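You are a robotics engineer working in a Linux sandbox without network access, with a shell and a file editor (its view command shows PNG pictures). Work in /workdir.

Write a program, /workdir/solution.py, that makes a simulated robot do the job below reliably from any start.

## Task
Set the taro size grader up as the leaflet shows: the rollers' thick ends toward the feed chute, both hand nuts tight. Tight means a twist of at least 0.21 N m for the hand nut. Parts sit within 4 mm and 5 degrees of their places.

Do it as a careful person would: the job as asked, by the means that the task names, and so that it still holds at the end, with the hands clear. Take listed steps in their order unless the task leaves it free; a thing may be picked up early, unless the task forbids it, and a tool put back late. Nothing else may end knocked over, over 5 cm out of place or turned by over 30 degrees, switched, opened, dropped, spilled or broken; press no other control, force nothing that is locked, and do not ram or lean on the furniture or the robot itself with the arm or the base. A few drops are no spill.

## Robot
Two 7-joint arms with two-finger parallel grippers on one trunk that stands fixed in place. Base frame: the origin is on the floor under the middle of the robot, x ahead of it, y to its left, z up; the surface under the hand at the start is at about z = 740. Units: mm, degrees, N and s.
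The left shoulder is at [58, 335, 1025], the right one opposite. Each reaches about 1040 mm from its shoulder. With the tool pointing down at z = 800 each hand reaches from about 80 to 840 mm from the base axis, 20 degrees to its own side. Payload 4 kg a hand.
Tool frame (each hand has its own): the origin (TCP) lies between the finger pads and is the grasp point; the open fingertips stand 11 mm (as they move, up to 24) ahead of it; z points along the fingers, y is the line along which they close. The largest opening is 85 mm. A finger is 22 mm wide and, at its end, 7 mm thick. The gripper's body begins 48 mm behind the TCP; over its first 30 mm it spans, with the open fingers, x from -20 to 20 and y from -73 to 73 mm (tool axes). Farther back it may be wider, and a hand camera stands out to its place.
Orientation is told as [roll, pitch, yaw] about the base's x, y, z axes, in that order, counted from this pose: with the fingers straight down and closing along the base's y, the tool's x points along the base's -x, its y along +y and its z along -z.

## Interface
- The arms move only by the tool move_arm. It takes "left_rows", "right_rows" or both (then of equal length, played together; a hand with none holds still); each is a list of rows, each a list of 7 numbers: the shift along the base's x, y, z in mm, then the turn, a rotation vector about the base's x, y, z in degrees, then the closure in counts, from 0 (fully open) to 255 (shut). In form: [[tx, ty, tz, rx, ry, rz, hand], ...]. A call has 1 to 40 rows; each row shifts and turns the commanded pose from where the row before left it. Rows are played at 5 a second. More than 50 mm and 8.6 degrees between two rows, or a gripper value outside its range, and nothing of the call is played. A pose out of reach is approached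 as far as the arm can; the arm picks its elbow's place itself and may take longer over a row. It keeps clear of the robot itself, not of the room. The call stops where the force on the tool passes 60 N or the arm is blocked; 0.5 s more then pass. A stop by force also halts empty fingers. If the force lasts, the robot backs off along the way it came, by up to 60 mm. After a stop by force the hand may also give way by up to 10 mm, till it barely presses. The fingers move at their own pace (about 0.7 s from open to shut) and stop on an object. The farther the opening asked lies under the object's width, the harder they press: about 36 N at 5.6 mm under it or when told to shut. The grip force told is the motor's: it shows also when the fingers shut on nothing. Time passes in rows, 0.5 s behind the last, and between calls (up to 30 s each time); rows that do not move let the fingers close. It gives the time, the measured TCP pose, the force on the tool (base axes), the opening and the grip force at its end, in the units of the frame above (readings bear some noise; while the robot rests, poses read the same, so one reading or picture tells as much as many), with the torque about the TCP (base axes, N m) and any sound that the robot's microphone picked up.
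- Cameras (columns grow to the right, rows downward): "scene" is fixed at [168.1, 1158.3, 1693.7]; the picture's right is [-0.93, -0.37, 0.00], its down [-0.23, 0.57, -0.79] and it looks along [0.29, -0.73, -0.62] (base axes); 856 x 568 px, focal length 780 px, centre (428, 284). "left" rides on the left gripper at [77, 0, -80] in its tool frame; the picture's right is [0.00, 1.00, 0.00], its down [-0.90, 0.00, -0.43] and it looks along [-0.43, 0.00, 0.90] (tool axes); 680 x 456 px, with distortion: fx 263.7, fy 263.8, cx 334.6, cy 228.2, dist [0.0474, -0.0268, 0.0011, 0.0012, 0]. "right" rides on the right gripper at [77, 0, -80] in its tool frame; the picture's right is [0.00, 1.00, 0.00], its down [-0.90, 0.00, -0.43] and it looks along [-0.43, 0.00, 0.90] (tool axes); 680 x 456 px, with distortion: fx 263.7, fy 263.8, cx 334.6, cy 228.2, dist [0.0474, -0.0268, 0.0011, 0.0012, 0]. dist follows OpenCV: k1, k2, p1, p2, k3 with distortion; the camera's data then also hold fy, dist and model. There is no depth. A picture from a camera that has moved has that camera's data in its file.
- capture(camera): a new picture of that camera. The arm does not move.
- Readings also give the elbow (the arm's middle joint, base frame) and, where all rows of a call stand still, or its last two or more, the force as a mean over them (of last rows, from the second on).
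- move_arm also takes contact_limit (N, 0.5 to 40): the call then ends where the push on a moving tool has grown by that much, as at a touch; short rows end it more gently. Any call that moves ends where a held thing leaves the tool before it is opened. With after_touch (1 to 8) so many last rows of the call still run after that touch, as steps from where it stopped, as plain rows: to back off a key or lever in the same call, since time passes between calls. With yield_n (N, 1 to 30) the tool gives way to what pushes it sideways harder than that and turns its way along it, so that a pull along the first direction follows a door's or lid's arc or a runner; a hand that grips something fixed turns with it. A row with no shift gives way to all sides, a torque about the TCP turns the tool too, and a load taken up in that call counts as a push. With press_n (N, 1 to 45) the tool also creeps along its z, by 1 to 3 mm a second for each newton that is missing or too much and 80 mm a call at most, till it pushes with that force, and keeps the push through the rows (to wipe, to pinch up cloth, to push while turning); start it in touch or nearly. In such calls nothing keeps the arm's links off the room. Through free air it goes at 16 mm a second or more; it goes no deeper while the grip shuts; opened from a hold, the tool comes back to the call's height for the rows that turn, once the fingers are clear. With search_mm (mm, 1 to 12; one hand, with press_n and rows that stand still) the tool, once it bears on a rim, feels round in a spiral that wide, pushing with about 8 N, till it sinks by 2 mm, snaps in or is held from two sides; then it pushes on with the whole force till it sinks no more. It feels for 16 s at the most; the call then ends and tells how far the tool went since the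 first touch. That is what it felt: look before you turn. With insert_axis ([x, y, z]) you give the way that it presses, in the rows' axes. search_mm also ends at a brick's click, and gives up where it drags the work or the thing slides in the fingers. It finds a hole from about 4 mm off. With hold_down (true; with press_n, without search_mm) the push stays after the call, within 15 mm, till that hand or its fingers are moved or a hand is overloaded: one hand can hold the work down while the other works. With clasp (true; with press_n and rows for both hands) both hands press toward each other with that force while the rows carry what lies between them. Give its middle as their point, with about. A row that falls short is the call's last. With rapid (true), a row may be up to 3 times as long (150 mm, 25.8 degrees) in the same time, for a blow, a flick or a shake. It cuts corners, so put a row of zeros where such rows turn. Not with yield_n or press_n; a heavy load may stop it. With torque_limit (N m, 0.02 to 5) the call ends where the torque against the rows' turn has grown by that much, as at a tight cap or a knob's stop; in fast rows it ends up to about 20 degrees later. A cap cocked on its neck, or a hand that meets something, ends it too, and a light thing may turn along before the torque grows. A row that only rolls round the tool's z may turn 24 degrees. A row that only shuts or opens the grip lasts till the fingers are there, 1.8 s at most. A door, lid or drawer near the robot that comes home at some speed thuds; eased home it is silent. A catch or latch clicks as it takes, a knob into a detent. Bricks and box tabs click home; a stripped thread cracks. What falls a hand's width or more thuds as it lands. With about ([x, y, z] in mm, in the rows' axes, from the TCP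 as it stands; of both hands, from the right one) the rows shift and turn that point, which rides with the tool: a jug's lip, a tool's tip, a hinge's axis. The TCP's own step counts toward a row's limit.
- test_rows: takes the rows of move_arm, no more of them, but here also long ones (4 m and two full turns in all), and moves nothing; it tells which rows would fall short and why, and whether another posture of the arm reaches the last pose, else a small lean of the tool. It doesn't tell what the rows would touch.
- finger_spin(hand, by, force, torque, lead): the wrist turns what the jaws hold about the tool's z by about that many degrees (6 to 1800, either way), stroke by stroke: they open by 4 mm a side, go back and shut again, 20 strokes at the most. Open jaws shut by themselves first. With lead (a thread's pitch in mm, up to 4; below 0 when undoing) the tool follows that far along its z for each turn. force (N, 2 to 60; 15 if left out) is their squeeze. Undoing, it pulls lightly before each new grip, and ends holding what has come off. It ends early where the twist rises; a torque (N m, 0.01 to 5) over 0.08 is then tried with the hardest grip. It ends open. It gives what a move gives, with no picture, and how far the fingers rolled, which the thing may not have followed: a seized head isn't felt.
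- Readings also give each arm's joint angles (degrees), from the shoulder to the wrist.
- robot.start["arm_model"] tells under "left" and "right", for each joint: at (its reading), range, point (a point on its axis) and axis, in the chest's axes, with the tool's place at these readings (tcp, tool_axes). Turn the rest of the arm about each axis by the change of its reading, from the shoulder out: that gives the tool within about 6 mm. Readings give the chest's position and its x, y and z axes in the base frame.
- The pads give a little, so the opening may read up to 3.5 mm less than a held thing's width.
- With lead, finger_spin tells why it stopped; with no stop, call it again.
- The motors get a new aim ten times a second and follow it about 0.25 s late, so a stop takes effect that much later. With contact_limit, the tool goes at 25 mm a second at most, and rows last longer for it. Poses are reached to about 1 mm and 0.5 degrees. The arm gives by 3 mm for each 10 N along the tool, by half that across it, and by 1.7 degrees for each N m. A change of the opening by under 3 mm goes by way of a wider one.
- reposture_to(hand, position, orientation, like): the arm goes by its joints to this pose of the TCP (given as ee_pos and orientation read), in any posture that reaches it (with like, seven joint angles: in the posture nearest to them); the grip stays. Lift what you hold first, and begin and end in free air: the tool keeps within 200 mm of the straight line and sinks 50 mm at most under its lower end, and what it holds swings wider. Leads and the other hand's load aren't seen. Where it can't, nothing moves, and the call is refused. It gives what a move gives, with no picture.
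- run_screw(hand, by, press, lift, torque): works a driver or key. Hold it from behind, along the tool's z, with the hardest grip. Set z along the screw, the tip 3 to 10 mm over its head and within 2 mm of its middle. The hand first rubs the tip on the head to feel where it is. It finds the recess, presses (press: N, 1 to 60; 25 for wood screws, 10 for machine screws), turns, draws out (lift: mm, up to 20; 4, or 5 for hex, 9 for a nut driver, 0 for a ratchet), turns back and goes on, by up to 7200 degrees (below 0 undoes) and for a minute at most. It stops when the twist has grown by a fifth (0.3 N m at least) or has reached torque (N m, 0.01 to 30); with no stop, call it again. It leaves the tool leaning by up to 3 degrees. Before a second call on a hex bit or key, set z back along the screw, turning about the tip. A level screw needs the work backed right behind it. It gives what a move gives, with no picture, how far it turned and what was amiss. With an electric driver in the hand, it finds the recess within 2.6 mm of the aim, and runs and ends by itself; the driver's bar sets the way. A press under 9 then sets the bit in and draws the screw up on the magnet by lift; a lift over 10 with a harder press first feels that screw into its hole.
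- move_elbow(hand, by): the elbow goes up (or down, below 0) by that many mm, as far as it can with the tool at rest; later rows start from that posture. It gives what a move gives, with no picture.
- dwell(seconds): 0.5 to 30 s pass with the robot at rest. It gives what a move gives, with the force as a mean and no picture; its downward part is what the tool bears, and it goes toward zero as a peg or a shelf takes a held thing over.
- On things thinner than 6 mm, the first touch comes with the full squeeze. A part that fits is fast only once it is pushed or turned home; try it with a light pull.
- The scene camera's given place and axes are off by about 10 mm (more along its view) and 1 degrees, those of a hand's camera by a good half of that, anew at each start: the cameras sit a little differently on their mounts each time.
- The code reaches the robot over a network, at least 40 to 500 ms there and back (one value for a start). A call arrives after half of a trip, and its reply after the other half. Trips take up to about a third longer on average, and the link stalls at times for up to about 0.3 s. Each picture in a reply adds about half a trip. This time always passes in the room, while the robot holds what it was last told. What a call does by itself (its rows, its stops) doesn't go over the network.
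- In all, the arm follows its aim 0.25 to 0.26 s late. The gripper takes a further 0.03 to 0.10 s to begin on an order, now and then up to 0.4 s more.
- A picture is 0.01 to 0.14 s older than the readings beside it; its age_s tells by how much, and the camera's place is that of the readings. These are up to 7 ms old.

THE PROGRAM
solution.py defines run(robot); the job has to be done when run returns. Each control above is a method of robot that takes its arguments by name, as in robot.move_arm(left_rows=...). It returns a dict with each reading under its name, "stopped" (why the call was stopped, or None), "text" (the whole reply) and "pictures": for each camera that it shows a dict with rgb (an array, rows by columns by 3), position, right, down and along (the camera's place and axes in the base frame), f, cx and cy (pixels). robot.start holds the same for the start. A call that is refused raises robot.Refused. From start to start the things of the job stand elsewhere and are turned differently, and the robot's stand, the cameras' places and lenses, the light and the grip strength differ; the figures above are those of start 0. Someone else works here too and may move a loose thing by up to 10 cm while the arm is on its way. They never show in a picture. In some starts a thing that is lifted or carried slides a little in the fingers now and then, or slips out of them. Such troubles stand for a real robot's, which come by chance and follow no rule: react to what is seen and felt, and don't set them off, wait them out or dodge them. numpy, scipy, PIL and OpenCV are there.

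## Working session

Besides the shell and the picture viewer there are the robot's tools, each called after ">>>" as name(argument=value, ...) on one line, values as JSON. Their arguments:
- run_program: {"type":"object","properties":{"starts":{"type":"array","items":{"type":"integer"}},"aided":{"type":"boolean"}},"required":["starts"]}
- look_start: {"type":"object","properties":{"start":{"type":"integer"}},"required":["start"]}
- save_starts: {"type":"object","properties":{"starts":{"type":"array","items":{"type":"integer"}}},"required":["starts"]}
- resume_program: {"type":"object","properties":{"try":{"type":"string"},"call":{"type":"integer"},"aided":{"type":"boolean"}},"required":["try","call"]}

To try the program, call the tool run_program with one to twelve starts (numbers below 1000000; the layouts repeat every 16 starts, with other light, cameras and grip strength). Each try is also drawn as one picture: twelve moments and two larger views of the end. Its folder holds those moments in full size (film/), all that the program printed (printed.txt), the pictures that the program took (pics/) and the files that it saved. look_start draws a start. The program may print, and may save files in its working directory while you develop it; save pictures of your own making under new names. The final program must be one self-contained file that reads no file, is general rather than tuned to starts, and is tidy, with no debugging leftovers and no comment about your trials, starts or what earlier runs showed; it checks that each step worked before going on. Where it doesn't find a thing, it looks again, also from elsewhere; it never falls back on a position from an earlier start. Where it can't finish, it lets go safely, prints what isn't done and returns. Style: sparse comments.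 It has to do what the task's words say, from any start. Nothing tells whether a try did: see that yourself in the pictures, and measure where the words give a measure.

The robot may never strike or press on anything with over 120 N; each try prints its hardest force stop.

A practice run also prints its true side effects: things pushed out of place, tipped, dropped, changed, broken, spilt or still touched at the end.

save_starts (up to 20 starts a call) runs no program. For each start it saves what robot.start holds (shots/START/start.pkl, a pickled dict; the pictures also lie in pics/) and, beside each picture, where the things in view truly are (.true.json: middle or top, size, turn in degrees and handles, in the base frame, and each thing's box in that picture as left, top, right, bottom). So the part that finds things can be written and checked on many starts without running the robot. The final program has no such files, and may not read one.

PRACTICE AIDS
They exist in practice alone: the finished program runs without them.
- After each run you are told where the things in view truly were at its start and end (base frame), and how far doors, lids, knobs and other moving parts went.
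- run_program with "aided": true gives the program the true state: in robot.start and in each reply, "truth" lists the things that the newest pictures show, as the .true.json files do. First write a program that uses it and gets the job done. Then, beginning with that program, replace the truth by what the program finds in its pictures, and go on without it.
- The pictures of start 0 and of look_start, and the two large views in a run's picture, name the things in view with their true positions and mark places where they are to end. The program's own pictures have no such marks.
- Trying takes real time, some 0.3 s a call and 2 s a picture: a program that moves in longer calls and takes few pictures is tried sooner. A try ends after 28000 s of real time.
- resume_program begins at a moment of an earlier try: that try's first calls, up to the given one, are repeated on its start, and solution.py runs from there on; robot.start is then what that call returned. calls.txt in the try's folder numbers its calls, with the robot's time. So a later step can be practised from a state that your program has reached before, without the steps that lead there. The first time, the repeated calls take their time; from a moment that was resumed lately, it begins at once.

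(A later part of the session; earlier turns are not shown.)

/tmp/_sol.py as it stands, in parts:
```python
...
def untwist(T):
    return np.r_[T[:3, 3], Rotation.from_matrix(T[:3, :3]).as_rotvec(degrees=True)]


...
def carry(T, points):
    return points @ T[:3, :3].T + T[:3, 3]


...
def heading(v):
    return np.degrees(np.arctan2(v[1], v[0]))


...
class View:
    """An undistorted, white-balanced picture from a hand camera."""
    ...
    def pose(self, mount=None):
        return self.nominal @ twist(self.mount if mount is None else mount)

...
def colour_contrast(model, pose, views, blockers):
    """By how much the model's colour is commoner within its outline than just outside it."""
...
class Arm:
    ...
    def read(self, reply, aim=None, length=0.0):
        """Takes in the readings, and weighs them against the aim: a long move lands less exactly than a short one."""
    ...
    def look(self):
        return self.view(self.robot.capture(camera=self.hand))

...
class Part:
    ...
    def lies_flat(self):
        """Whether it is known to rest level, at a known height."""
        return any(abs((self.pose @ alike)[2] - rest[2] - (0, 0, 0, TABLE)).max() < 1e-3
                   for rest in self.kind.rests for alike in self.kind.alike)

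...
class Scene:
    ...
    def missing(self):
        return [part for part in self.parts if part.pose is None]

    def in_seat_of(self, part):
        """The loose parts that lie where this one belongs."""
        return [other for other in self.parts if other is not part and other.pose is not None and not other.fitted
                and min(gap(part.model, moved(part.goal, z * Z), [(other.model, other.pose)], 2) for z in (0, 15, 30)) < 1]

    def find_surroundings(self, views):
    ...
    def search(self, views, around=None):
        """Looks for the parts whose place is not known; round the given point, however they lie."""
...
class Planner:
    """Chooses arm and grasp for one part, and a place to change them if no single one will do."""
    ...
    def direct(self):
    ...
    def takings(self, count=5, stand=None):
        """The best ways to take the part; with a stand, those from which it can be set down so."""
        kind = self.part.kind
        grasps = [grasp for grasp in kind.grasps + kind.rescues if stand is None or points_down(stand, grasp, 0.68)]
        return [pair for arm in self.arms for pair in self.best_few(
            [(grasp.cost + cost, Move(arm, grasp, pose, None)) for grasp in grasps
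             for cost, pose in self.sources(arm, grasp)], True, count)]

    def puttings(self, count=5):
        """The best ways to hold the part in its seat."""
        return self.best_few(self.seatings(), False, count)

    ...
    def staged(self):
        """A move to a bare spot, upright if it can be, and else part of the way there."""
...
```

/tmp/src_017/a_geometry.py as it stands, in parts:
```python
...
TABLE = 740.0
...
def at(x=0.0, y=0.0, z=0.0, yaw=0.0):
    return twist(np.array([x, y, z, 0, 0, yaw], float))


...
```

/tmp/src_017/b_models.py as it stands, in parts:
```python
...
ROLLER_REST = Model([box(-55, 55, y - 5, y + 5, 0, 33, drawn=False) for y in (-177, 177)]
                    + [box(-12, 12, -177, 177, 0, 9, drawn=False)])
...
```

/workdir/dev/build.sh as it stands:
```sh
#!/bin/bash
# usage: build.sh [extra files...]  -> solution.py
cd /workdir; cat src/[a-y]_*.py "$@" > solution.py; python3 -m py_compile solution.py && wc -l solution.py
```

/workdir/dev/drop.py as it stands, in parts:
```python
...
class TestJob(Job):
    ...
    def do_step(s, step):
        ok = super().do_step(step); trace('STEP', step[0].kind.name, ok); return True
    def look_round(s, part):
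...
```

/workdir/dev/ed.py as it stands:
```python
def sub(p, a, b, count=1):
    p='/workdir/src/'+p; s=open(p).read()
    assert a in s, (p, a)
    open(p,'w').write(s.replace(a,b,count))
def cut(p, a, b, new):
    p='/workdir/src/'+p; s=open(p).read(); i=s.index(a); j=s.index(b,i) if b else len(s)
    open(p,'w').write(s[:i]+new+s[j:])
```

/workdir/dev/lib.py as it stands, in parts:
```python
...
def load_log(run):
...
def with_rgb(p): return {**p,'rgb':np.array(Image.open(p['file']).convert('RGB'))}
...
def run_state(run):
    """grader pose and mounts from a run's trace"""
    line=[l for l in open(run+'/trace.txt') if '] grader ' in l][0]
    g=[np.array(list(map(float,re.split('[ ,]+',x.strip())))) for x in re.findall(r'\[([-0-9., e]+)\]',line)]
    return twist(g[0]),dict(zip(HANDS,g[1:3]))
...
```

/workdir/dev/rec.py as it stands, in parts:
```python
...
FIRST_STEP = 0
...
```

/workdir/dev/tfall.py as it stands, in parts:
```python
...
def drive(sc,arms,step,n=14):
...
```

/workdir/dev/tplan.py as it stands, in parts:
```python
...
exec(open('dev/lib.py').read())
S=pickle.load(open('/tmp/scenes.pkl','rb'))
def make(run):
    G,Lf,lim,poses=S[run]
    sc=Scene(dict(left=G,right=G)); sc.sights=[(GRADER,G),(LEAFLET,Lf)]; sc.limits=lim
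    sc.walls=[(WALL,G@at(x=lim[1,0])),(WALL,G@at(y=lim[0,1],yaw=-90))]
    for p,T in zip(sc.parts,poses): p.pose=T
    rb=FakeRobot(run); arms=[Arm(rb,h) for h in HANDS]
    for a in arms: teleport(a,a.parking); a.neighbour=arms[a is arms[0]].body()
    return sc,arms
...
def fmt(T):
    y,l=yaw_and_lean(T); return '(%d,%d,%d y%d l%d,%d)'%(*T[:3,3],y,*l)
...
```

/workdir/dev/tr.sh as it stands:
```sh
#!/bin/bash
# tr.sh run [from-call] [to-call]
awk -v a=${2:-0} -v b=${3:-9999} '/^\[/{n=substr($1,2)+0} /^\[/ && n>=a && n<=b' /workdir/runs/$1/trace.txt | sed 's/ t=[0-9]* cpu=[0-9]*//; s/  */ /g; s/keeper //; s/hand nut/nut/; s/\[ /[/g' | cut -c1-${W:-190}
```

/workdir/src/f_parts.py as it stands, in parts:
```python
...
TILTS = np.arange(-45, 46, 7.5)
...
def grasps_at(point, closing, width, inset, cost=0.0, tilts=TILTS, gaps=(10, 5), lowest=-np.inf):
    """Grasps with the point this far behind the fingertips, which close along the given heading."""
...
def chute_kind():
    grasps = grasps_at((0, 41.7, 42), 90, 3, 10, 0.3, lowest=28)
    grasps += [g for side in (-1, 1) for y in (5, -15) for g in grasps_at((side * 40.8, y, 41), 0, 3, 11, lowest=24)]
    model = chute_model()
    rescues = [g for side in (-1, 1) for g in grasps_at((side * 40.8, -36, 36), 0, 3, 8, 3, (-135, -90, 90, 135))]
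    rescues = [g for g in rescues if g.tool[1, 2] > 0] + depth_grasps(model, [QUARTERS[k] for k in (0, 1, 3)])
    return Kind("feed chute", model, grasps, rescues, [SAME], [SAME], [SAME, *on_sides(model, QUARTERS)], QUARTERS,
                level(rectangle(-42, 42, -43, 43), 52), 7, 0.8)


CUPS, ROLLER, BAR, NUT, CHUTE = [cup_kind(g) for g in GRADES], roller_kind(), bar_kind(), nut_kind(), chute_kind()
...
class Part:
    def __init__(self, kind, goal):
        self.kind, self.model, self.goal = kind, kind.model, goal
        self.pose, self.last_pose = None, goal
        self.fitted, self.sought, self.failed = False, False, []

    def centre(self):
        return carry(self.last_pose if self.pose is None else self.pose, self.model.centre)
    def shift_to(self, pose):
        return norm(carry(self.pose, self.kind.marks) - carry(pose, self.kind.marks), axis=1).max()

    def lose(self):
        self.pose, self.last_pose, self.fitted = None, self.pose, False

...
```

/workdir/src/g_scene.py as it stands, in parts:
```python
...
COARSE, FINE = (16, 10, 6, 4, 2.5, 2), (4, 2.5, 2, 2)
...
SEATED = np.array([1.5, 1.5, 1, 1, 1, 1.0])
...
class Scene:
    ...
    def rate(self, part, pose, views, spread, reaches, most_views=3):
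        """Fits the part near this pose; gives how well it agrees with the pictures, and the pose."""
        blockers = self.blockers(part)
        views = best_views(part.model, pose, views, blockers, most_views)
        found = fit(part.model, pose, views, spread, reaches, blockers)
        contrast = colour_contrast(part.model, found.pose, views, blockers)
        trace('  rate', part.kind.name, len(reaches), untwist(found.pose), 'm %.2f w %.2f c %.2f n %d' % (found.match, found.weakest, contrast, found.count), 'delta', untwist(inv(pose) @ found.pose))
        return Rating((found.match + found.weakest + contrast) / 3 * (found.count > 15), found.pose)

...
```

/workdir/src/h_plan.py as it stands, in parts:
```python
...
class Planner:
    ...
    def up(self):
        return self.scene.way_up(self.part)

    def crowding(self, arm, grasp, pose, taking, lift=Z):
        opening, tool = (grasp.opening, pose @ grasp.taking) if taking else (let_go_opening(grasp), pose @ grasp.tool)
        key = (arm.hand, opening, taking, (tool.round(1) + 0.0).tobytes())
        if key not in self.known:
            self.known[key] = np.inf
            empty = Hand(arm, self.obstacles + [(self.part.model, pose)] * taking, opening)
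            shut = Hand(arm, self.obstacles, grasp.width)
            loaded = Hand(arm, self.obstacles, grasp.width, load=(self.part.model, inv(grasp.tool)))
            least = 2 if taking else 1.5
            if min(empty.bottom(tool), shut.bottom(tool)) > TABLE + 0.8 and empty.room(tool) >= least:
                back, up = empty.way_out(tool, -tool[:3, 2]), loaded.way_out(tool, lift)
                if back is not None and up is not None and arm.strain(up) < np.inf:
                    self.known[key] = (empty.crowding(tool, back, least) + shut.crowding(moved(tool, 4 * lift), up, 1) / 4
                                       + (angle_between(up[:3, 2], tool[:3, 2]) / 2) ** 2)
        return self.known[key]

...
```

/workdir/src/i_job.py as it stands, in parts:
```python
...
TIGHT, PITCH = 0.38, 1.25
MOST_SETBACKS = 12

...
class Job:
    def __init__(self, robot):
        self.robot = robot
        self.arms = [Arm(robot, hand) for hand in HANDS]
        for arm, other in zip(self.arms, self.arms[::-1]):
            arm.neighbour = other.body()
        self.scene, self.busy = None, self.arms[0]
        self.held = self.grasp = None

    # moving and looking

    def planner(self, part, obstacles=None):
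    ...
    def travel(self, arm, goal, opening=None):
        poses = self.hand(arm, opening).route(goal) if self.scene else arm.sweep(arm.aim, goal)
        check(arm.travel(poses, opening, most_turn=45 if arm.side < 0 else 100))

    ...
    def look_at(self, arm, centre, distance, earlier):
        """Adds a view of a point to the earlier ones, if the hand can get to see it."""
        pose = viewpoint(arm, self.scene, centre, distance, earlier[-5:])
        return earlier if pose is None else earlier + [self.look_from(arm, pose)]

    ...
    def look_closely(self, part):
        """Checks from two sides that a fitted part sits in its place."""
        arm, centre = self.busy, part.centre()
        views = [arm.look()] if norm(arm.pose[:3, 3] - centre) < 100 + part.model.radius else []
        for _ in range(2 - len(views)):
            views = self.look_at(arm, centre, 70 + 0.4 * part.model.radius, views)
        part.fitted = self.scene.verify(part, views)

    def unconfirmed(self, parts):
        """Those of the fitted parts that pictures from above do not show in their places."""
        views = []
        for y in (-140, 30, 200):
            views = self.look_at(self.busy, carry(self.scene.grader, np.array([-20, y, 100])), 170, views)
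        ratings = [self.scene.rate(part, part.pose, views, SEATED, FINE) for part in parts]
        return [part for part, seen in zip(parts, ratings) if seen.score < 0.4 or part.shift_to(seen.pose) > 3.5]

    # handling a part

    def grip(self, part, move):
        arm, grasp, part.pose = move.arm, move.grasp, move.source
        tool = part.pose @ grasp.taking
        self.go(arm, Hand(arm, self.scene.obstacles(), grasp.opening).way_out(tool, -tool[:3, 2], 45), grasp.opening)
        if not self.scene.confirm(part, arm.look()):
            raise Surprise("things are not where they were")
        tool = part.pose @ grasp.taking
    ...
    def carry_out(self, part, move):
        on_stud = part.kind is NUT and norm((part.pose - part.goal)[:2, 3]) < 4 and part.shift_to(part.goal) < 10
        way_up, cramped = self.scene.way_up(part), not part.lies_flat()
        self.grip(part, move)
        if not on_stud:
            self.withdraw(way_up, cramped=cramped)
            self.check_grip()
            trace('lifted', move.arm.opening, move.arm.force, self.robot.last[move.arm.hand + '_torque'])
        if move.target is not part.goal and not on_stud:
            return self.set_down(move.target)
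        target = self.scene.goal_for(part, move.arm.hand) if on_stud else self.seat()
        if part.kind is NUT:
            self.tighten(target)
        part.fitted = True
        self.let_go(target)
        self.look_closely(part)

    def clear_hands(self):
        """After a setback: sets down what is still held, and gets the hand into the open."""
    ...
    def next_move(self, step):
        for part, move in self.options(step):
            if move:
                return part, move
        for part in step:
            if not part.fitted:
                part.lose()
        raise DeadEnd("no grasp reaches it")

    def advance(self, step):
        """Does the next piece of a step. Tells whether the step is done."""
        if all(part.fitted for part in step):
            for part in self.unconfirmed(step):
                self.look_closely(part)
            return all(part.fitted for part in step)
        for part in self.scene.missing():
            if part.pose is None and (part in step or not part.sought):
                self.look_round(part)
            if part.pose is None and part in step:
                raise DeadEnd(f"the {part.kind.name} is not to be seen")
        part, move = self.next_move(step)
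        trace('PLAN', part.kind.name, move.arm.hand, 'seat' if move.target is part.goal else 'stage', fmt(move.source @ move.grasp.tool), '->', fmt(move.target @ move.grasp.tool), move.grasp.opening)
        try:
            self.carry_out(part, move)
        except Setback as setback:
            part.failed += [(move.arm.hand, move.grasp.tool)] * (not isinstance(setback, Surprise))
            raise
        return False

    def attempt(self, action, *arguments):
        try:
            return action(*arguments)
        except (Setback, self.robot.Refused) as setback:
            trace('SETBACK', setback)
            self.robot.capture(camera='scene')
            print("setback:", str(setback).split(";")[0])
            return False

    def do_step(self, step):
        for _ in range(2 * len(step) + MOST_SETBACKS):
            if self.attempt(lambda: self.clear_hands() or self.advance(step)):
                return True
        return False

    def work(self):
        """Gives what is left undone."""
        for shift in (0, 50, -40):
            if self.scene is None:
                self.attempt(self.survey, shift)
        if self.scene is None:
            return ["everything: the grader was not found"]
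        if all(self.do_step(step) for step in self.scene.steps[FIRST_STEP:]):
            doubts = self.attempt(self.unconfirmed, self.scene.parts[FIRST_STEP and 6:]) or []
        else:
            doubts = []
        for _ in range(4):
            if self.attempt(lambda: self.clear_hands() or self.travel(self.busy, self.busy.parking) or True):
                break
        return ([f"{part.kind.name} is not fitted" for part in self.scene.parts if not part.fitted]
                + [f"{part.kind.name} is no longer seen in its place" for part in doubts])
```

```bash
cd /workdir; export OMP_NUM_THREADS=1; cat > /tmp/p3.py <<'EOF'
import sys; sys.argv=['x']
__name__='x'
exec(open('dev/tfall.py').read())
run=[r for r in S if r.endswith('14')][0]
sc,arms=make(run)
r=[p.pose for p in sc.parts if p.kind is ROLLER]; sc.rest=[(ROLLER_REST, at(*sum(r)[:2, 3] / 2, TABLE, heading(r[0][:, 0])))]
for p in sc.parts[:8]: p.pose=p.goal; p.fitted=True
print([ (p.pose[:3,3].round(),p.goal[:3,3].round()) for p in sc.parts[8:]])
for p in sc.steps[3]:
    pl=Planner(sc,arms,p); print(p.lies_flat(),sc.in_seat_of(p),len(pl.takings()),len(pl.puttings()),pl.direct()[0])
print(drive(sc,arms,sc.steps[3]))
EOF
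python3 /tmp/p3.py; grep -h PLAN runs/016_start46/trace.txt | cut -c1-120 | tail -7
```

```text
[(array([732., 531., 740.]), array([624., 204., 875.])), (array([789., 118., 740.]), array([ 624., -154.,  875.])), (array([727., 396., 740.]), array([694., 273., 877.]))]
True [] 5 5 1.9934919094700874
True [] 0 5 inf
['hanLw31', 'NOPLAN']
[194 t=456 cpu=160] PLAN roller left seat (532,120,781 y95 l0,0) -> (726,73,868 y90 l0,-14) 52
[221 t=526 cpu=165] PLAN roller left seat (460,114,781 y95 l0,0) -> (659,73,869 y90 l0,0) 52
[256 t=598 cpu=189] PLAN keeper bar left seat (522,467,765 y115 l0,0) -> (624,204,891 y-179 l0,0) 34
[284 t=673 cpu=194] PLAN keeper bar left seat (459,327,767 y166 l5,21) -> (615,-153,893 y0 l0,-22) 34
[316 t=745 cpu=209] PLAN hand nut left seat (732,531,771 y90 l0,0) -> (624,204,906 y-179 l0,0) 47
[347 t=1000 cpu=214] PLAN hand nut right seat (524,-175,771 y124 l0,0) -> (624,-153,906 y-179 l0,0) 47
[398 t=1280 cpu=219] PLAN feed chute left seat (719,439,793 y170 l0,0) -> (653,258,930 y-89 l0,0) 23
```

```bash
cd /workdir; export OMP_NUM_THREADS=1; grep -h PLAN runs/016_start46/trace.txt | cut -c1-120 | head -7; cat > /tmp/p3.py <<'EOF'
import sys; sys.argv=['x']
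__name__='x'
exec(open('dev/tfall.py').read())
run=[r for r in S if r.endswith('14')][0]
sc,arms=make(run)
r=[p.pose for p in sc.parts if p.kind is ROLLER]; sc.rest=[(ROLLER_REST, at(*sum(r)[:2, 3] / 2, TABLE, heading(r[0][:, 0])))]
nut=sc.parts[9]; print(untwist(sc.sights[1][1]),untwist(sc.grader),nut.pose[:3,3])
for step in [[]]+sc.steps[:3]:
    for p in step: p.pose=p.goal; p.fitted=True
    pl=Planner(sc,arms,nut); print([(round(c,1),m.arm.hand,fmt(m.source@m.grasp.tool),m.grasp.opening) for c,m in pl.takings(2)], pl.staged() is not None)
EOF
python3 /tmp/p3.py; cat /tmp/tj.txt
```

```text
[52 t=82 cpu=66] PLAN red cup right seat (329,-166,795 y-176 l0,0) -> (666,-65,801 y-179 l0,0) 22
[74 t=163 cpu=75] PLAN orange cup right seat (745,-372,795 y116 l-6,-3) -> (637,-18,801 y-89 l7,0) 22
[102 t=224 cpu=86] PLAN yellow cup right seat (413,-389,795 y-139 l4,-5) -> (637,66,801 y-89 l7,0) 22
[138 t=297 cpu=94] PLAN green cup right seat (544,-257,794 y87 l22,0) -> (636,148,800 y90 l22,0) 22
[168 t=368 cpu=138] PLAN hand nut left stage (784,118,772 y-175 l1,-14) -> (525,-170,772 y90 l-14,0) 47
[194 t=456 cpu=160] PLAN roller left seat (532,120,781 y95 l0,0) -> (726,73,868 y90 l0,-14) 52
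[221 t=526 cpu=165] PLAN roller left seat (460,114,781 y95 l0,0) -> (659,73,869 y90 l0,0) 52
[833.16  65.08 740.    -0.    -0.     0.  ] [693.9   24.89 740.    -0.    -0.    -0.01] [788.82 118.47 740.  ]
[] False
[] False
[] False
[] False
10 cupR:181 cupR:159 cupR:91 cupR:166 rolR:175 rolR:175 barL:180 barL*:83 barR:180 nutL:180 nutL*:174 nutR:180 chuL:182 cpu 151
14 cupR:181 cupR:169 cupR:91 cupR:174 rolL:175 rolL:175 barL:180 barL:180 nutL:180 NOPLAN hand nut chuL:182 cpu 104
15 cupR:181 cupR:175 cupR:90 cupR:174 rolR:175 rolR:175 barL:180 barR:180 nutL:180 nutR:180 chuL*:99 chuL:185 cpu 113
```

```bash
cd /workdir; export OMP_NUM_THREADS=1; cat > dev/mkscenes.py <<'EOF'
# scenes from the survey pictures of runs, with the present vision code
import sys
exec(open('dev/lib.py').read())
def trace(*a): pass
out={}
for run in sys.argv[2:]:
    G,M=run_state(run); L=load_log(run); vs=[]; last=None
    for name,kw,r in L:
        if name!='capture': last=r
        elif kw['camera']!='scene': h=kw['camera']; vs.append(View(with_rgb(r['pictures'][h]),M[h],last[h+'_grip_width']))
        if len(vs)==16: break
    sc=Scene(dict(left=G,right=G)); sc.find_surroundings(vs); sc.search(vs)
    print(run,untwist(sc.sights[1][1]),[p.kind.name for p in sc.missing()],flush=True)
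    out[run]=(G,sc.sights[1][1],sc.limits,[p.pose for p in sc.parts])
pickle.dump(out,open(sys.argv[1],'wb'))
EOF
python3 dev/mkscenes.py /tmp/s46.pkl runs/016_start46; sed -i "s#S=pickle.load(open('/tmp/scenes.pkl','rb'))#S=pickle.load(open(os.environ.get('SC','/tmp/scenes.pkl'),'rb'))#" dev/tplan.py; sed -i "s/endswith('14')/endswith('46')/" /tmp/p3.py; SC=/tmp/s46.pkl python3 /tmp/p3.py; diff /tmp/src_016/f_parts.py /tmp/src_017/f_parts.py | grep -n "31" 
```

```text
runs/016_start46 [834.23  65.59 740.    -0.     0.     0.02] []
[834.23  65.59 740.    -0.     0.     0.02] [694.33  25.16 740.     0.     0.     0.03] [789.58 119.21 740.  ]
[(np.float64(4.9), 'left', '(782,118,769 y-175 l2,-29)', 41), (np.float64(5.6), 'left', '(782,118,769 y4 l2,-29)', 41), (np.float64(6.7), 'right', '(778,118,768 y-175 l3,-44)', 47), (np.float64(6.7), 'right', '(778,118,768 y4 l3,-44)', 47)] True
[] False
[] False
[] False
50:<            [g for a in range(0, 180, 30) for g in grasps_at((0, 0, 13), a, 31, 5, 0, TILTS[::2], (8, 5), 8)],
80:>     grasps = [g for a in range(0, 180, 30) for g in grasps_at((0, 0, 13), a, 31, 8, 0, TILTS[::2], (8, 5), 5)]
81:>     rescues = grasps_at((0, 0, 12), 90, 31, 5, 3, (-90, 90), (5,)) + grasps_at((0, 0, 7), 90, 31, 3.5, 0, (-135, 135), (5,))
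```

```bash
cd /workdir; cat > /tmp/e4.py <<'EOF'
exec(open('/workdir/dev/ed.py').read())
sub('f_parts.py','''    grasps = [g for a in range(0, 180, 30) for g in grasps_at((0, 0, 13), a, 31, 8, 0, TILTS[::2], (8, 5), 5)]
''','''    grasps = [g for a in range(0, 180, 30) for g in grasps_at((0, 0, 13), a, 31, 8, 0, TILTS[::2], (8, 5), 5)
              + grasps_at((0, 0, 13), a, 31, 4, 2, TILTS[::2], (6,), 9)]
''')
sub('f_parts.py','(-135, -90, 90, 135))]','(-90, 90))]')
sub('f_parts.py','''        self.fitted, self.sought, self.failed = False, False, []
''','''        self.fitted, self.sought, self.failed = False, False, []
        self.finger_room = 2.0
''')
sub('h_plan.py','least = 2 if taking else 1.5','least = self.part.finger_room - 0.5 * (not taking)')
sub('g_scene.py','''        contrast = colour_contrast(part.model, found.pose, views, blockers)
''','''        if part.kind is NUT:
            found = found._replace(pose=found.pose @ at(yaw=untwist(inv(found.pose) @ pose)[5]))
        contrast = colour_contrast(part.model, found.pose, views, blockers)
''')
sub('i_job.py','''            if not part.fitted:
                part.lose()
        raise DeadEnd''','''            if not part.fitted:
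                part.lose()
                part.finger_room = max(part.finger_room - 0.75, 0.6)
        raise DeadEnd''')
cut('i_job.py','    def attempt(self','','''    def attempt(self, action, *arguments):
        try:
            return action(*arguments)
        except (Setback, self.robot.Refused) as setback:
            trace('SETBACK', setback)
            self.robot.capture(camera='scene')
            print("setback:", str(setback).split(";")[0])
            self.dead_ends += isinstance(setback, DeadEnd)
            return False

    def do_step(self, step):
        self.dead_ends = 0
        for _ in range(3 * len(step) + MOST_SETBACKS):
            if self.attempt(lambda: self.clear_hands() or self.advance(step)):
                return True
            if self.dead_ends > MOST_DEAD_ENDS:
                break
        return False

    def displaced(self):
        """The parts that are not in their places, on a last look."""
        doubtful = self.unconfirmed(self.scene.parts)
        for part in doubtful:
            self.look_closely(part)
        return [part for part in doubtful if not part.fitted]

    def park(self):
        self.clear_hands()
        self.travel(self.busy, self.busy.parking)
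        return True

    def work(self):
        """Gives what is left undone."""
        for shift in (0, 50, -40):
            if self.scene is None:
                self.attempt(self.survey, shift)
        if self.scene is None:
            return ["everything, since the grader was not found"]
        if all(self.do_step(step) for step in self.scene.steps[FIRST_STEP:]):
            self.attempt(self.displaced)
        any(self.attempt(self.park) for _ in range(4))
        return [part.kind.name for part in self.scene.parts if not part.fitted]
''')
sub('i_job.py','MOST_SETBACKS = 12','MOST_SETBACKS, MOST_DEAD_ENDS = 12, 3')
sub('i_job.py','''        self.held = self.grasp = None

''','''        self.held = self.grasp = None
        self.dead_ends = 0

''')
cut('i_job.py','    def displaced(self):','    def park(self)','')
sub('i_job.py','self.attempt(self.displaced)','self.attempt(self.inspect, self.scene.parts)')
cut('i_job.py','    def unconfirmed(self','    # handling a part','''    def inspect(self, parts):
        """Looks the fitted parts over from above, and closely at any that seem out of place."""
        views = []
        for y in (-140, 30, 200):
            views = self.look_at(self.busy, carry(self.scene.grader, np.array([-20, y, 100])), 170, views)
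        for part in parts:
            seen = self.scene.rate(part, part.pose, views, SEATED, FINE)
            if seen.score < 0.4 or part.shift_to(seen.pose) > 3.5:
                self.look_closely(part)
        return all(part.fitted for part in parts)

''')
sub('i_job.py','''            for part in self.unconfirmed(step):
                self.look_closely(part)
            return all(part.fitted for part in step)
''','''            return self.inspect(step)
''')
EOF
python3 /tmp/e4.py; export OMP_NUM_THREADS=1; SC=/tmp/s46.pkl python3 /tmp/p3.py;  sed -i "s/endswith('46')/endswith('14')/" /tmp/p3.py; python3 /tmp/p3.py; cat /tmp/tj.txt
```

```text
[834.23  65.59 740.    -0.     0.     0.02] [694.33  25.16 740.     0.     0.     0.03] [789.58 119.21 740.  ]
[(np.float64(4.4), 'left', '(784,118,773 y-175 l1,-14)', 43), (np.float64(4.7), 'left', '(784,117,773 y-160 l5,-14)', 43), (np.float64(5.9), 'right', '(781,113,773 y-145 l17,-24)', 43), (np.float64(6.2), 'right', '(780,116,773 y-160 l10,-28)', 43)] True
[(np.float64(5.3), 'left', '(784,118,773 y-175 l1,-14)', 43)] True
[] False
[] False
[833.16  65.08 740.    -0.    -0.     0.  ] [693.9   24.89 740.    -0.    -0.    -0.01] [788.82 118.47 740.  ]
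[(np.float64(4.3), 'left', '(784,121,773 y143 l-8,-12)', 43), (np.float64(4.6), 'left', '(783,117,773 y-171 l2,-14)', 43), (np.float64(6.0), 'right', '(780,114,773 y-156 l12,-27)', 43), (np.float64(6.0), 'right', '(781,112,773 y-141 l18,-23)', 43)] True
[] False
[] False
[] False
10 cupR:181 cupR:159 cupR:91 cupR:166 rolR:175 rolR:175 barL:180 barL*:83 barR:180 nutL:180 nutL*:174 nutR:180 chuL:182 cpu 151
14 cupR:181 cupR:169 cupR:91 cupR:174 rolL:175 rolL:175 barL:180 barL:180 nutL:180 NOPLAN hand nut chuL:182 cpu 104
15 cupR:181 cupR:175 cupR:90 cupR:174 rolR:175 rolR:175 barL:180 barR:180 nutL:180 nutR:180 chuL*:99 chuL:185 cpu 113
17 cupR:180 cupR:175 cupR:90 cupR:174 rolL:175 rolL:175 barL:180 barL:180 nutL*:99 nutL:180 nutL*:174 nutR:180 chuL:184 cpu 141
2 cupR:181 cupR:159 cupR:98 cupR:174 rolL:175 rolL:175 barL:180 barR:190 nutL:180 nutL*:100 nutR:180 chuL:181 cpu 127
```

```bash
cd /workdir; pkill -f tjob; cat > src/y_run.py <<'EOF'


def run(robot):
    undone = Job(robot).work()
    print("Not done: " + ", ".join(undone) if undone else "The grader is set up.")
EOF
python3 - <<'EOF'
s=open('/workdir/dev/drop.py').read()
s=s.replace("ok = super().do_step(step); trace('STEP', step[0].kind.name, ok); return True","ok = super().do_step(step); trace('STEP', step[0].kind.name, ok); return False")
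s=s.replace("cup=0.5","cup=0.8")
open('/workdir/dev/dropcups.py','w').write(s)
EOF
dev/build.sh dev/rec.py dev/dropcups.py
```

```text
2072 solution.py
```

>>> run_program(starts=[18,28,33,39,46,47], aided=true)

```text
start 18: the program ran to its end; ended at 925 s after 370 calls; force stops 0; side effects: none; picture: runs/018_start18/film.png
truly, at the start (base frame, mm): green grade cup middle [631.0, -232.0, 768.0], turned -108.0 degrees; yellow grade cup middle [480.0, -384.0, 768.0], turned -5.0 degrees; orange grade cup middle [762.0, -304.0, 768.0], turned 8.0 degrees; red grade cup middle [376.0, -151.0, 768.0], turned -163.0 degrees; stepped roller middle [484.0, 45.0, 770.0], turned -90.0 degrees; keeper bar middle [554.0, 411.0, 745.0], turned -85.0 degrees; stepped roller middle [556.0, 45.0, 770.0], turned -90.0 degrees; keeper bar middle [387.0, 69.0, 745.0], turned -158.0 degrees; feed chute middle [858.0, 389.0, 766.0], turned -139.0 degrees; hand nut middle [568.0, 338.0, 749.0], turned -172.0 degrees; hand nut middle [432.0, 425.0, 749.0], turned 79.0 degrees; roller rest middle [519.0, 45.0, 756.0], turned -90.0 degrees
truly, at the end (base frame, mm): green grade cup middle [694.0, 152.0, 774.0], turned -90.0 degrees; yellow grade cup middle [695.0, 68.0, 774.0], turned -90.0 degrees; orange grade cup middle [694.0, -17.0, 774.0], turned -90.0 degrees; red grade cup middle [693.0, -103.0, 774.0], turned -90.0 degrees; stepped roller middle [484.0, 45.0, 770.0], turned -90.0 degrees; keeper bar middle [554.0, 411.0, 745.0], turned -85.0 degrees; stepped roller middle [556.0, 45.0, 770.0], turned -90.0 degrees; keeper bar middle [387.0, 69.0, 745.0], turned -158.0 degrees; feed chute middle [858.0, 389.0, 766.0], turned -139.0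 degrees; hand nut middle [568.0, 338.0, 749.0], turned -172.0 degrees; hand nut middle [432.0, 425.0, 749.0], turned 79.0 degrees
setback: let fall
setback: the arm fell short
setback: let fall
setback: let fall
setback: let fall
['roller', 'roller', 'keeper bar', 'keeper bar', 'hand nut', 'hand nut', 'feed chute']

start 28: the program ran to its end; ended at 717 s after 261 calls; force stops 0; side effects: none; picture: runs/018_start28/film.png
truly, at the start (base frame, mm): green grade cup middle [705.0, -240.0, 768.0], turned -97.0 degrees; yellow grade cup middle [546.0, -418.0, 768.0], turned 23.0 degrees; orange grade cup middle [760.0, -417.0, 768.0], turned -39.0 degrees; red grade cup middle [500.0, -252.0, 768.0], turned -86.0 degrees; stepped roller middle [487.0, 9.0, 770.0], turned -93.0 degrees; keeper bar middle [603.0, 368.0, 745.0], turned 66.0 degrees; stepped roller middle [559.0, 5.0, 770.0], turned -93.0 degrees; keeper bar middle [370.0, 315.0, 745.0], turned 41.0 degrees; feed chute middle [754.0, 409.0, 766.0], turned -80.0 degrees; hand nut middle [527.0, 257.0, 749.0], turned -81.0 degrees; hand nut middle [411.0, -68.0, 749.0], turned 100.0 degrees; roller rest middle [522.0, 7.0, 756.0], turned -93.0 degrees
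truly, at the end (base frame, mm): green grade cup middle [706.0, -239.0, 768.0], turned -97.0 degrees; yellow grade cup middle [545.0, -419.0, 768.0], turned 24.0 degrees; orange grade cup middle [343.0, 95.0, 799.0], turned 60.0 degrees; red grade cup middle [695.0, -102.0, 774.0], turned 90.0 degrees; stepped roller middle [487.0, 9.0, 770.0], turned -93.0 degrees; keeper bar middle [603.0, 368.0, 745.0], turned 66.0 degrees; stepped roller middle [559.0, 5.0, 770.0], turned -93.0 degrees; keeper bar middle [370.0, 315.0, 745.0], turned 41.0 degrees; feed chute middle [754.0, 409.0, 766.0], turned -80.0 degrees; hand nut middle [527.0, 257.0, 749.0], turned -81.0 degrees; hand nut middle [411.0, -68.0, 749.0], turned 100.0 degrees
setback: let fall
setback: stopped in row 11 (right hand): the held thing left the tool
setback: let fall
setback: there is no room for the hand
setback: the arm fell short
setback: the arm fell short
setback: the arm fell short
setback: the arm fell short
setback: the arm fell short
setback: the arm fell short
setback: the arm fell short
setback: the arm fell short
setback: the arm fell short
setback: the arm fell short
setback: the arm fell short
setback: the arm fell short
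setback: the arm fell short
setback: the arm fell short
setback: the arm fell short
setback: the arm fell short
setback: the arm fell short
setback: the arm fell short
setback: the arm fell short
['orange cup', 'yellow cup', 'green cup', 'roller', 'roller', 'keeper bar', 'keeper bar', 'hand nut', 'hand nut', 'feed chute']

start 33: the program ran to its end; ended at 492 s after 206 calls; force stops 0; side effects: none; picture: runs/018_start33/film.png
truly, at the start (base frame, mm): green grade cup middle [696.0, -229.0, 768.0], turned -94.0 degrees; yellow grade cup middle [527.0, -379.0, 768.0], turned 2.0 degrees; orange grade cup middle [704.0, -372.0, 768.0], turned -152.0 degrees; red grade cup middle [465.0, -238.0, 768.0], turned 87.0 degrees; stepped roller middle [477.0, 26.0, 770.0], turned -94.0 degrees; keeper bar middle [520.0, 343.0, 745.0], turned 113.0 degrees; stepped roller middle [549.0, 21.0, 770.0], turned -94.0 degrees; keeper bar middle [689.0, 549.0, 745.0], turned -6.0 degrees; feed chute middle [479.0, 475.0, 766.0], turned 24.0 degrees; hand nut middle [773.0, 366.0, 749.0], turned -63.0 degrees; hand nut middle [873.0, 377.0, 749.0], turned -27.0 degrees; roller rest middle [512.0, 24.0, 756.0], turned -94.0 degrees
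truly, at the end (base frame, mm): green grade cup middle [694.0, 153.0, 774.0], turned -89.0 degrees; yellow grade cup middle [695.0, 68.0, 774.0], turned 90.0 degrees; orange grade cup middle [695.0, -18.0, 774.0], turned -90.0 degrees; red grade cup middle [694.0, -102.0, 774.0], turned -91.0 degrees; stepped roller middle [477.0, 26.0, 770.0], turned -94.0 degrees; keeper bar middle [520.0, 343.0, 745.0], turned 113.0 degrees; stepped roller middle [549.0, 21.0, 770.0], turned -94.0 degrees; keeper bar middle [689.0, 549.0, 745.0], turned -6.0 degrees; feed chute middle [479.0, 475.0, 766.0], turned 24.0 degrees; hand nut middle [773.0, 366.0, 749.0], turned -63.0 degrees; hand nut middle [873.0, 377.0, 749.0], turned -27.0 degrees
setback: let fall
setback: let fall
['roller', 'roller', 'keeper bar', 'keeper bar', 'hand nut', 'hand nut', 'feed chute']

start 39: the program ran to its end; ended at 549 s after 215 calls; force stops 0; side effects: none; picture: runs/018_start39/film.png
truly, at the start (base frame, mm): green grade cup middle [724.0, -387.0, 768.0], turned -110.0 degrees; yellow grade cup middle [438.0, -528.0, 768.0], turned 17.0 degrees; orange grade cup middle [676.0, -530.0, 768.0], turned 171.0 degrees; red grade cup middle [475.0, -353.0, 768.0], turned -78.0 degrees; stepped roller middle [465.0, -41.0, 770.0], turned -94.0 degrees; keeper bar middle [355.0, 265.0, 745.0], turned 6.0 degrees; stepped roller middle [537.0, -45.0, 770.0], turned -94.0 degrees; keeper bar middle [534.0, 259.0, 745.0], turned -128.0 degrees; feed chute middle [615.0, 434.0, 766.0], turned 122.0 degrees; hand nut middle [667.0, 260.0, 749.0], turned -171.0 degrees; hand nut middle [332.0, 42.0, 749.0], turned 170.0 degrees; roller rest middle [500.0, -43.0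, 756.0], turned -94.0 degrees
truly, at the end (base frame, mm): green grade cup middle [695.0, 53.0, 774.0], turned -90.0 degrees; yellow grade cup middle [695.0, -32.0, 774.0], turned 90.0 degrees; orange grade cup middle [695.0, -118.0, 774.0], turned -90.0 degrees; red grade cup middle [694.0, -203.0, 774.0], turned 89.0 degrees; stepped roller middle [465.0, -41.0, 770.0], turned -94.0 degrees; keeper bar middle [355.0, 265.0, 745.0], turned 6.0 degrees; stepped roller middle [537.0, -45.0, 770.0], turned -94.0 degrees; keeper bar middle [534.0, 259.0, 745.0], turned -128.0 degrees; feed chute middle [615.0, 434.0, 766.0], turned 122.0 degrees; hand nut middle [667.0, 260.0, 749.0], turned -171.0 degrees; hand nut middle [332.0, 42.0, 749.0], turned 170.0 degrees
setback: let fall
setback: let fall
['roller', 'roller', 'keeper bar', 'keeper bar', 'hand nut', 'hand nut', 'feed chute']

start 46: the program ran to its end; ended at 549 s after 243 calls; force stops 0; side effects: none; picture: runs/018_start46/film.png
truly, at the start (base frame, mm): green grade cup middle [602.0, -256.0, 768.0], turned -93.0 degrees; yellow grade cup middle [453.0, -432.0, 768.0], turned 41.0 degrees; orange grade cup middle [696.0, -400.0, 768.0], turned -63.0 degrees; red grade cup middle [360.0, -202.0, 768.0], turned 94.0 degrees; stepped roller middle [465.0, 66.0, 770.0], turned -85.0 degrees; keeper bar middle [383.0, 346.0, 745.0], turned 76.0 degrees; stepped roller middle [537.0, 72.0, 770.0], turned -85.0 degrees; keeper bar middle [552.0, 405.0, 745.0], turned -154.0 degrees; feed chute middle [727.0, 397.0, 766.0], turned 170.0 degrees; hand nut middle [732.0, 532.0, 749.0], turned 68.0 degrees; hand nut middle [788.0, 119.0, 750.0], turned 149.0 degrees; roller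 rest middle [500.0, 69.0, 756.0], turned -85.0 degrees
truly, at the end (base frame, mm): green grade cup middle [694.0, 153.0, 774.0], turned -90.0 degrees; yellow grade cup middle [694.0, 68.0, 774.0], turned 90.0 degrees; orange grade cup middle [695.0, -17.0, 774.0], turned 90.0 degrees; red grade cup middle [695.0, -104.0, 774.0], turned 90.0 degrees; stepped roller middle [465.0, 66.0, 770.0], turned -85.0 degrees; keeper bar middle [383.0, 346.0, 745.0], turned 76.0 degrees; stepped roller middle [537.0, 72.0, 770.0], turned -85.0 degrees; keeper bar middle [552.0, 405.0, 745.0], turned -154.0 degrees; feed chute middle [727.0, 397.0, 766.0], turned 170.0 degrees; hand nut middle [732.0, 532.0, 749.0], turned 68.0 degrees; hand nut middle [788.0, 119.0, 750.0], turned 149.0 degrees; roller rest middle [500.0, 69.0, 756.0], turned -85.0 degrees
setback: let fall
setback: let fall
setback: things are not where they were
setback: let fall
['roller', 'roller', 'keeper bar', 'keeper bar', 'hand nut', 'hand nut', 'feed chute']

start 47: the program ran to its end; ended at 774 s after 143 calls; force stops 0; side effects: none; picture: runs/018_start47/film.png
truly, at the start (base frame, mm): green grade cup middle [732.0, -356.0, 768.0], turned -122.0 degrees; yellow grade cup middle [548.0, -531.0, 768.0], turned 150.0 degrees; orange grade cup middle [693.0, -556.0, 768.0], turned 94.0 degrees; red grade cup middle [512.0, -335.0, 768.0], turned -112.0 degrees; stepped roller middle [475.0, -49.0, 770.0], turned -87.0 degrees; keeper bar middle [470.0, 395.0, 745.0], turned 69.0 degrees; stepped roller middle [547.0, -45.0, 770.0], turned -87.0 degrees; keeper bar middle [500.0, 216.0, 745.0], turned -74.0 degrees; feed chute middle [831.0, 290.0, 766.0],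 turned 75.0 degrees; hand nut middle [468.0, 313.0, 749.0], turned 134.0 degrees; hand nut middle [398.0, 34.0, 749.0], turned -53.0 degrees; roller rest middle [510.0, -47.0, 756.0], turned -87.0 degrees
truly, at the end (base frame, mm): green grade cup middle [732.0, -356.0, 768.0], turned -122.0 degrees; yellow grade cup middle [548.0, -531.0, 768.0], turned 150.0 degrees; orange grade cup middle [693.0, -556.0, 768.0], turned 94.0 degrees; red grade cup middle [363.0, -154.0, 779.0], turned -150.0 degrees; stepped roller middle [475.0, -49.0, 770.0], turned -87.0 degrees; keeper bar middle [470.0, 395.0, 745.0], turned 69.0 degrees; stepped roller middle [547.0, -45.0, 770.0], turned -87.0 degrees; keeper bar middle [500.0, 216.0, 745.0], turned -74.0 degrees; feed chute middle [831.0, 290.0, 766.0], turned 75.0 degrees; hand nut middle [468.0, 313.0, 749.0], turned 134.0 degrees; hand nut middle [398.0, 34.0, 749.0], turned -53.0 degrees
setback: let fall
setback: the arm fell short
setback: the arm fell short
setback: the arm fell short
setback: the arm fell short
setback: the arm fell short
setback: the arm fell short
setback: the arm fell short
setback: the arm fell short
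setback: the arm fell short
setback: the arm fell short
setback: the arm fell short
setback: the arm fell short
setback: the arm fell short
setback: the arm fell short
setback: the arm fell short
setback: the arm fell short
setback: the arm fell short
setback: the arm fell short
setback: the arm fell short
setback: the arm fell short
setback: the arm fell short
setback: the arm fell short
['red cup', 'orange cup', 'yellow cup', 'green cup', 'roller', 'roller', 'keeper bar', 'keeper bar', 'hand nut', 'hand nut', 'feed chute']
```

```bash
cd /workdir; cat > dev/t.sh <<'EOF'
#!/bin/bash
W=${W:-200} /workdir/dev/tr.sh $1 $2 $3 | grep -v "] rate \|] there \|local grader\|] fast " | sed 's/; the commanded pose is now the measured one//; s/np.float64//g'
EOF
chmod +x dev/t.sh; dev/t.sh 018_start47 50 95; echo; dev/t.sh 018_start28 100 225 | tail -32
```

```text
[52] at grasp [-0.22 0.01 -0.2 0.1 0. 0.29]
[53] closed 3.1 [0.9 -0.4 0.4] [-0.22 0.01 -0.2 0.1 0. 0.29]
[55] lifted 3.1 [0.2 0.7 -0.9] [0.0, -0.03, 0.01]
[58] DROP red cup 14 16 (670,-170,972 y178 l0,0)
[59] truth [([670.0, -156.0, 792.0], 75.0, 90)]
[59] SETBACK let fall
[71] FOUND red cup (array([669.24, -156.22, 789.67]), array([-0.01, -1. , 0.01]), False)
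[71] PLAN red cup right stage (668,-156,831 y-154 l0,0) -> (360,-154,820 y120 l0,0) 70
[77] at grasp [0.65 -0.04 -0.83 -0.11 0.02 -0.03]
[78] closed 55.8 [0.6 0. -0.8] [0.65 -0.04 -0.83 -0.11 0.02 -0.03]
[80] lifted 55.8 [0. 0.3 -0.7] [-0.02, 0.0, 0.01]
[88] opened 62.9 [0.1 -0.4 0.6]

[186] SETBACK the arm fell short
[187] PLAN orange cup right seat (302,74,777 y-29 l-25,-45) -> (714,20,799 y-179 l0,-37) 22
[188] * move_arm {} right hand out of reach, approached as far as the arm can: row 2 (row 2: the arm would meet the other arm; short by 23.0 mm and 0.0 degrees)
[188] SETBACK the arm fell short
[189] PLAN orange cup right seat (302,75,805 y150 l-25,-45) -> (686,20,799 y0 l0,-37) 22
[193] * move_arm {} right hand out of reach, approached as far as the arm can: row 6 (row 6: the arm would meet the other arm; short by 18.0 mm and 0.0 degrees)
[193] SETBACK the arm fell short
[194] PLAN orange cup right seat (302,74,777 y150 l-25,-45) -> (714,20,799 y0 l0,-37) 22
[195] * move_arm {} right hand out of reach, approached as far as the arm can: row 2 (row 2: the arm would meet the other arm; short by 18.0 mm and 0.0 degrees)
[195] SETBACK the arm fell short
[196] PLAN orange cup right seat (302,75,805 y-29 l-25,-45) -> (686,20,799 y-179 l0,-37) 22
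[202] * move_arm {} right hand out of reach, approached as far as the arm can: row 7 (row 7: the arm would meet the other arm; short by 25.0 mm and 0.0 degrees)
[202] SETBACK the arm fell short
[203] PLAN orange cup right seat (302,74,777 y-29 l-25,-45) -> (714,20,799 y-179 l0,-37) 22
[204] * move_arm {} right hand out of reach, approached as far as the arm can: row 2 (row 2: the arm would meet the other arm; short by 23.0 mm and 0.0 degrees)
[204] SETBACK the arm fell short
[205] PLAN orange cup right seat (302,75,805 y150 l-25,-45) -> (686,20,799 y0 l0,-37) 22
[209] * move_arm {} right hand out of reach, approached as far as the arm can: row 7 (row 7: the arm would meet the other arm; short by 19.0 mm and 0.0 degrees)
[209] SETBACK the arm fell short
[210] PLAN orange cup right seat (302,74,777 y150 l-25,-45) -> (714,20,799 y0 l0,-37) 22
[211] * move_arm {} right hand out of reach, approached as far as the arm can: row 2 (row 2: the arm would meet the other arm; short by 19.0 mm and 0.0 degrees)
[211] SETBACK the arm fell short
[212] PLAN orange cup right seat (302,75,805 y-29 l-25,-45) -> (686,20,799 y-179 l0,-37) 22
[217] * move_arm {} right hand out of reach, approached as far as the arm can: row 4 (row 4: the arm would meet the other arm; short by 3.0 mm and 3.0 degrees)
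[217] SETBACK the arm fell short
[218] PLAN orange cup right seat (302,74,777 y-29 l-25,-45) -> (714,20,799 y-179 l0,-37) 22
[219] * move_arm {} right hand out of reach, approached as far as the arm can: row 2 (row 2: the arm would meet the other arm; short by 23.0 mm and 5.0 degrees)
[219] SETBACK the arm fell short
[220] PLAN orange cup right seat (302,75,805 y150 l-25,-45) -> (686,20,799 y0 l0,-37) 22
[224] * move_arm {} right hand out of reach, approached as far as the arm can: row 4 (row 4: the arm would meet the other arm; short by 16.0 mm and 0.0 degrees)
[224] SETBACK the arm fell short
[225] PLAN orange cup right seat (302,74,777 y150 l-25,-45) -> (714,20,799 y0 l0,-37) 22
```

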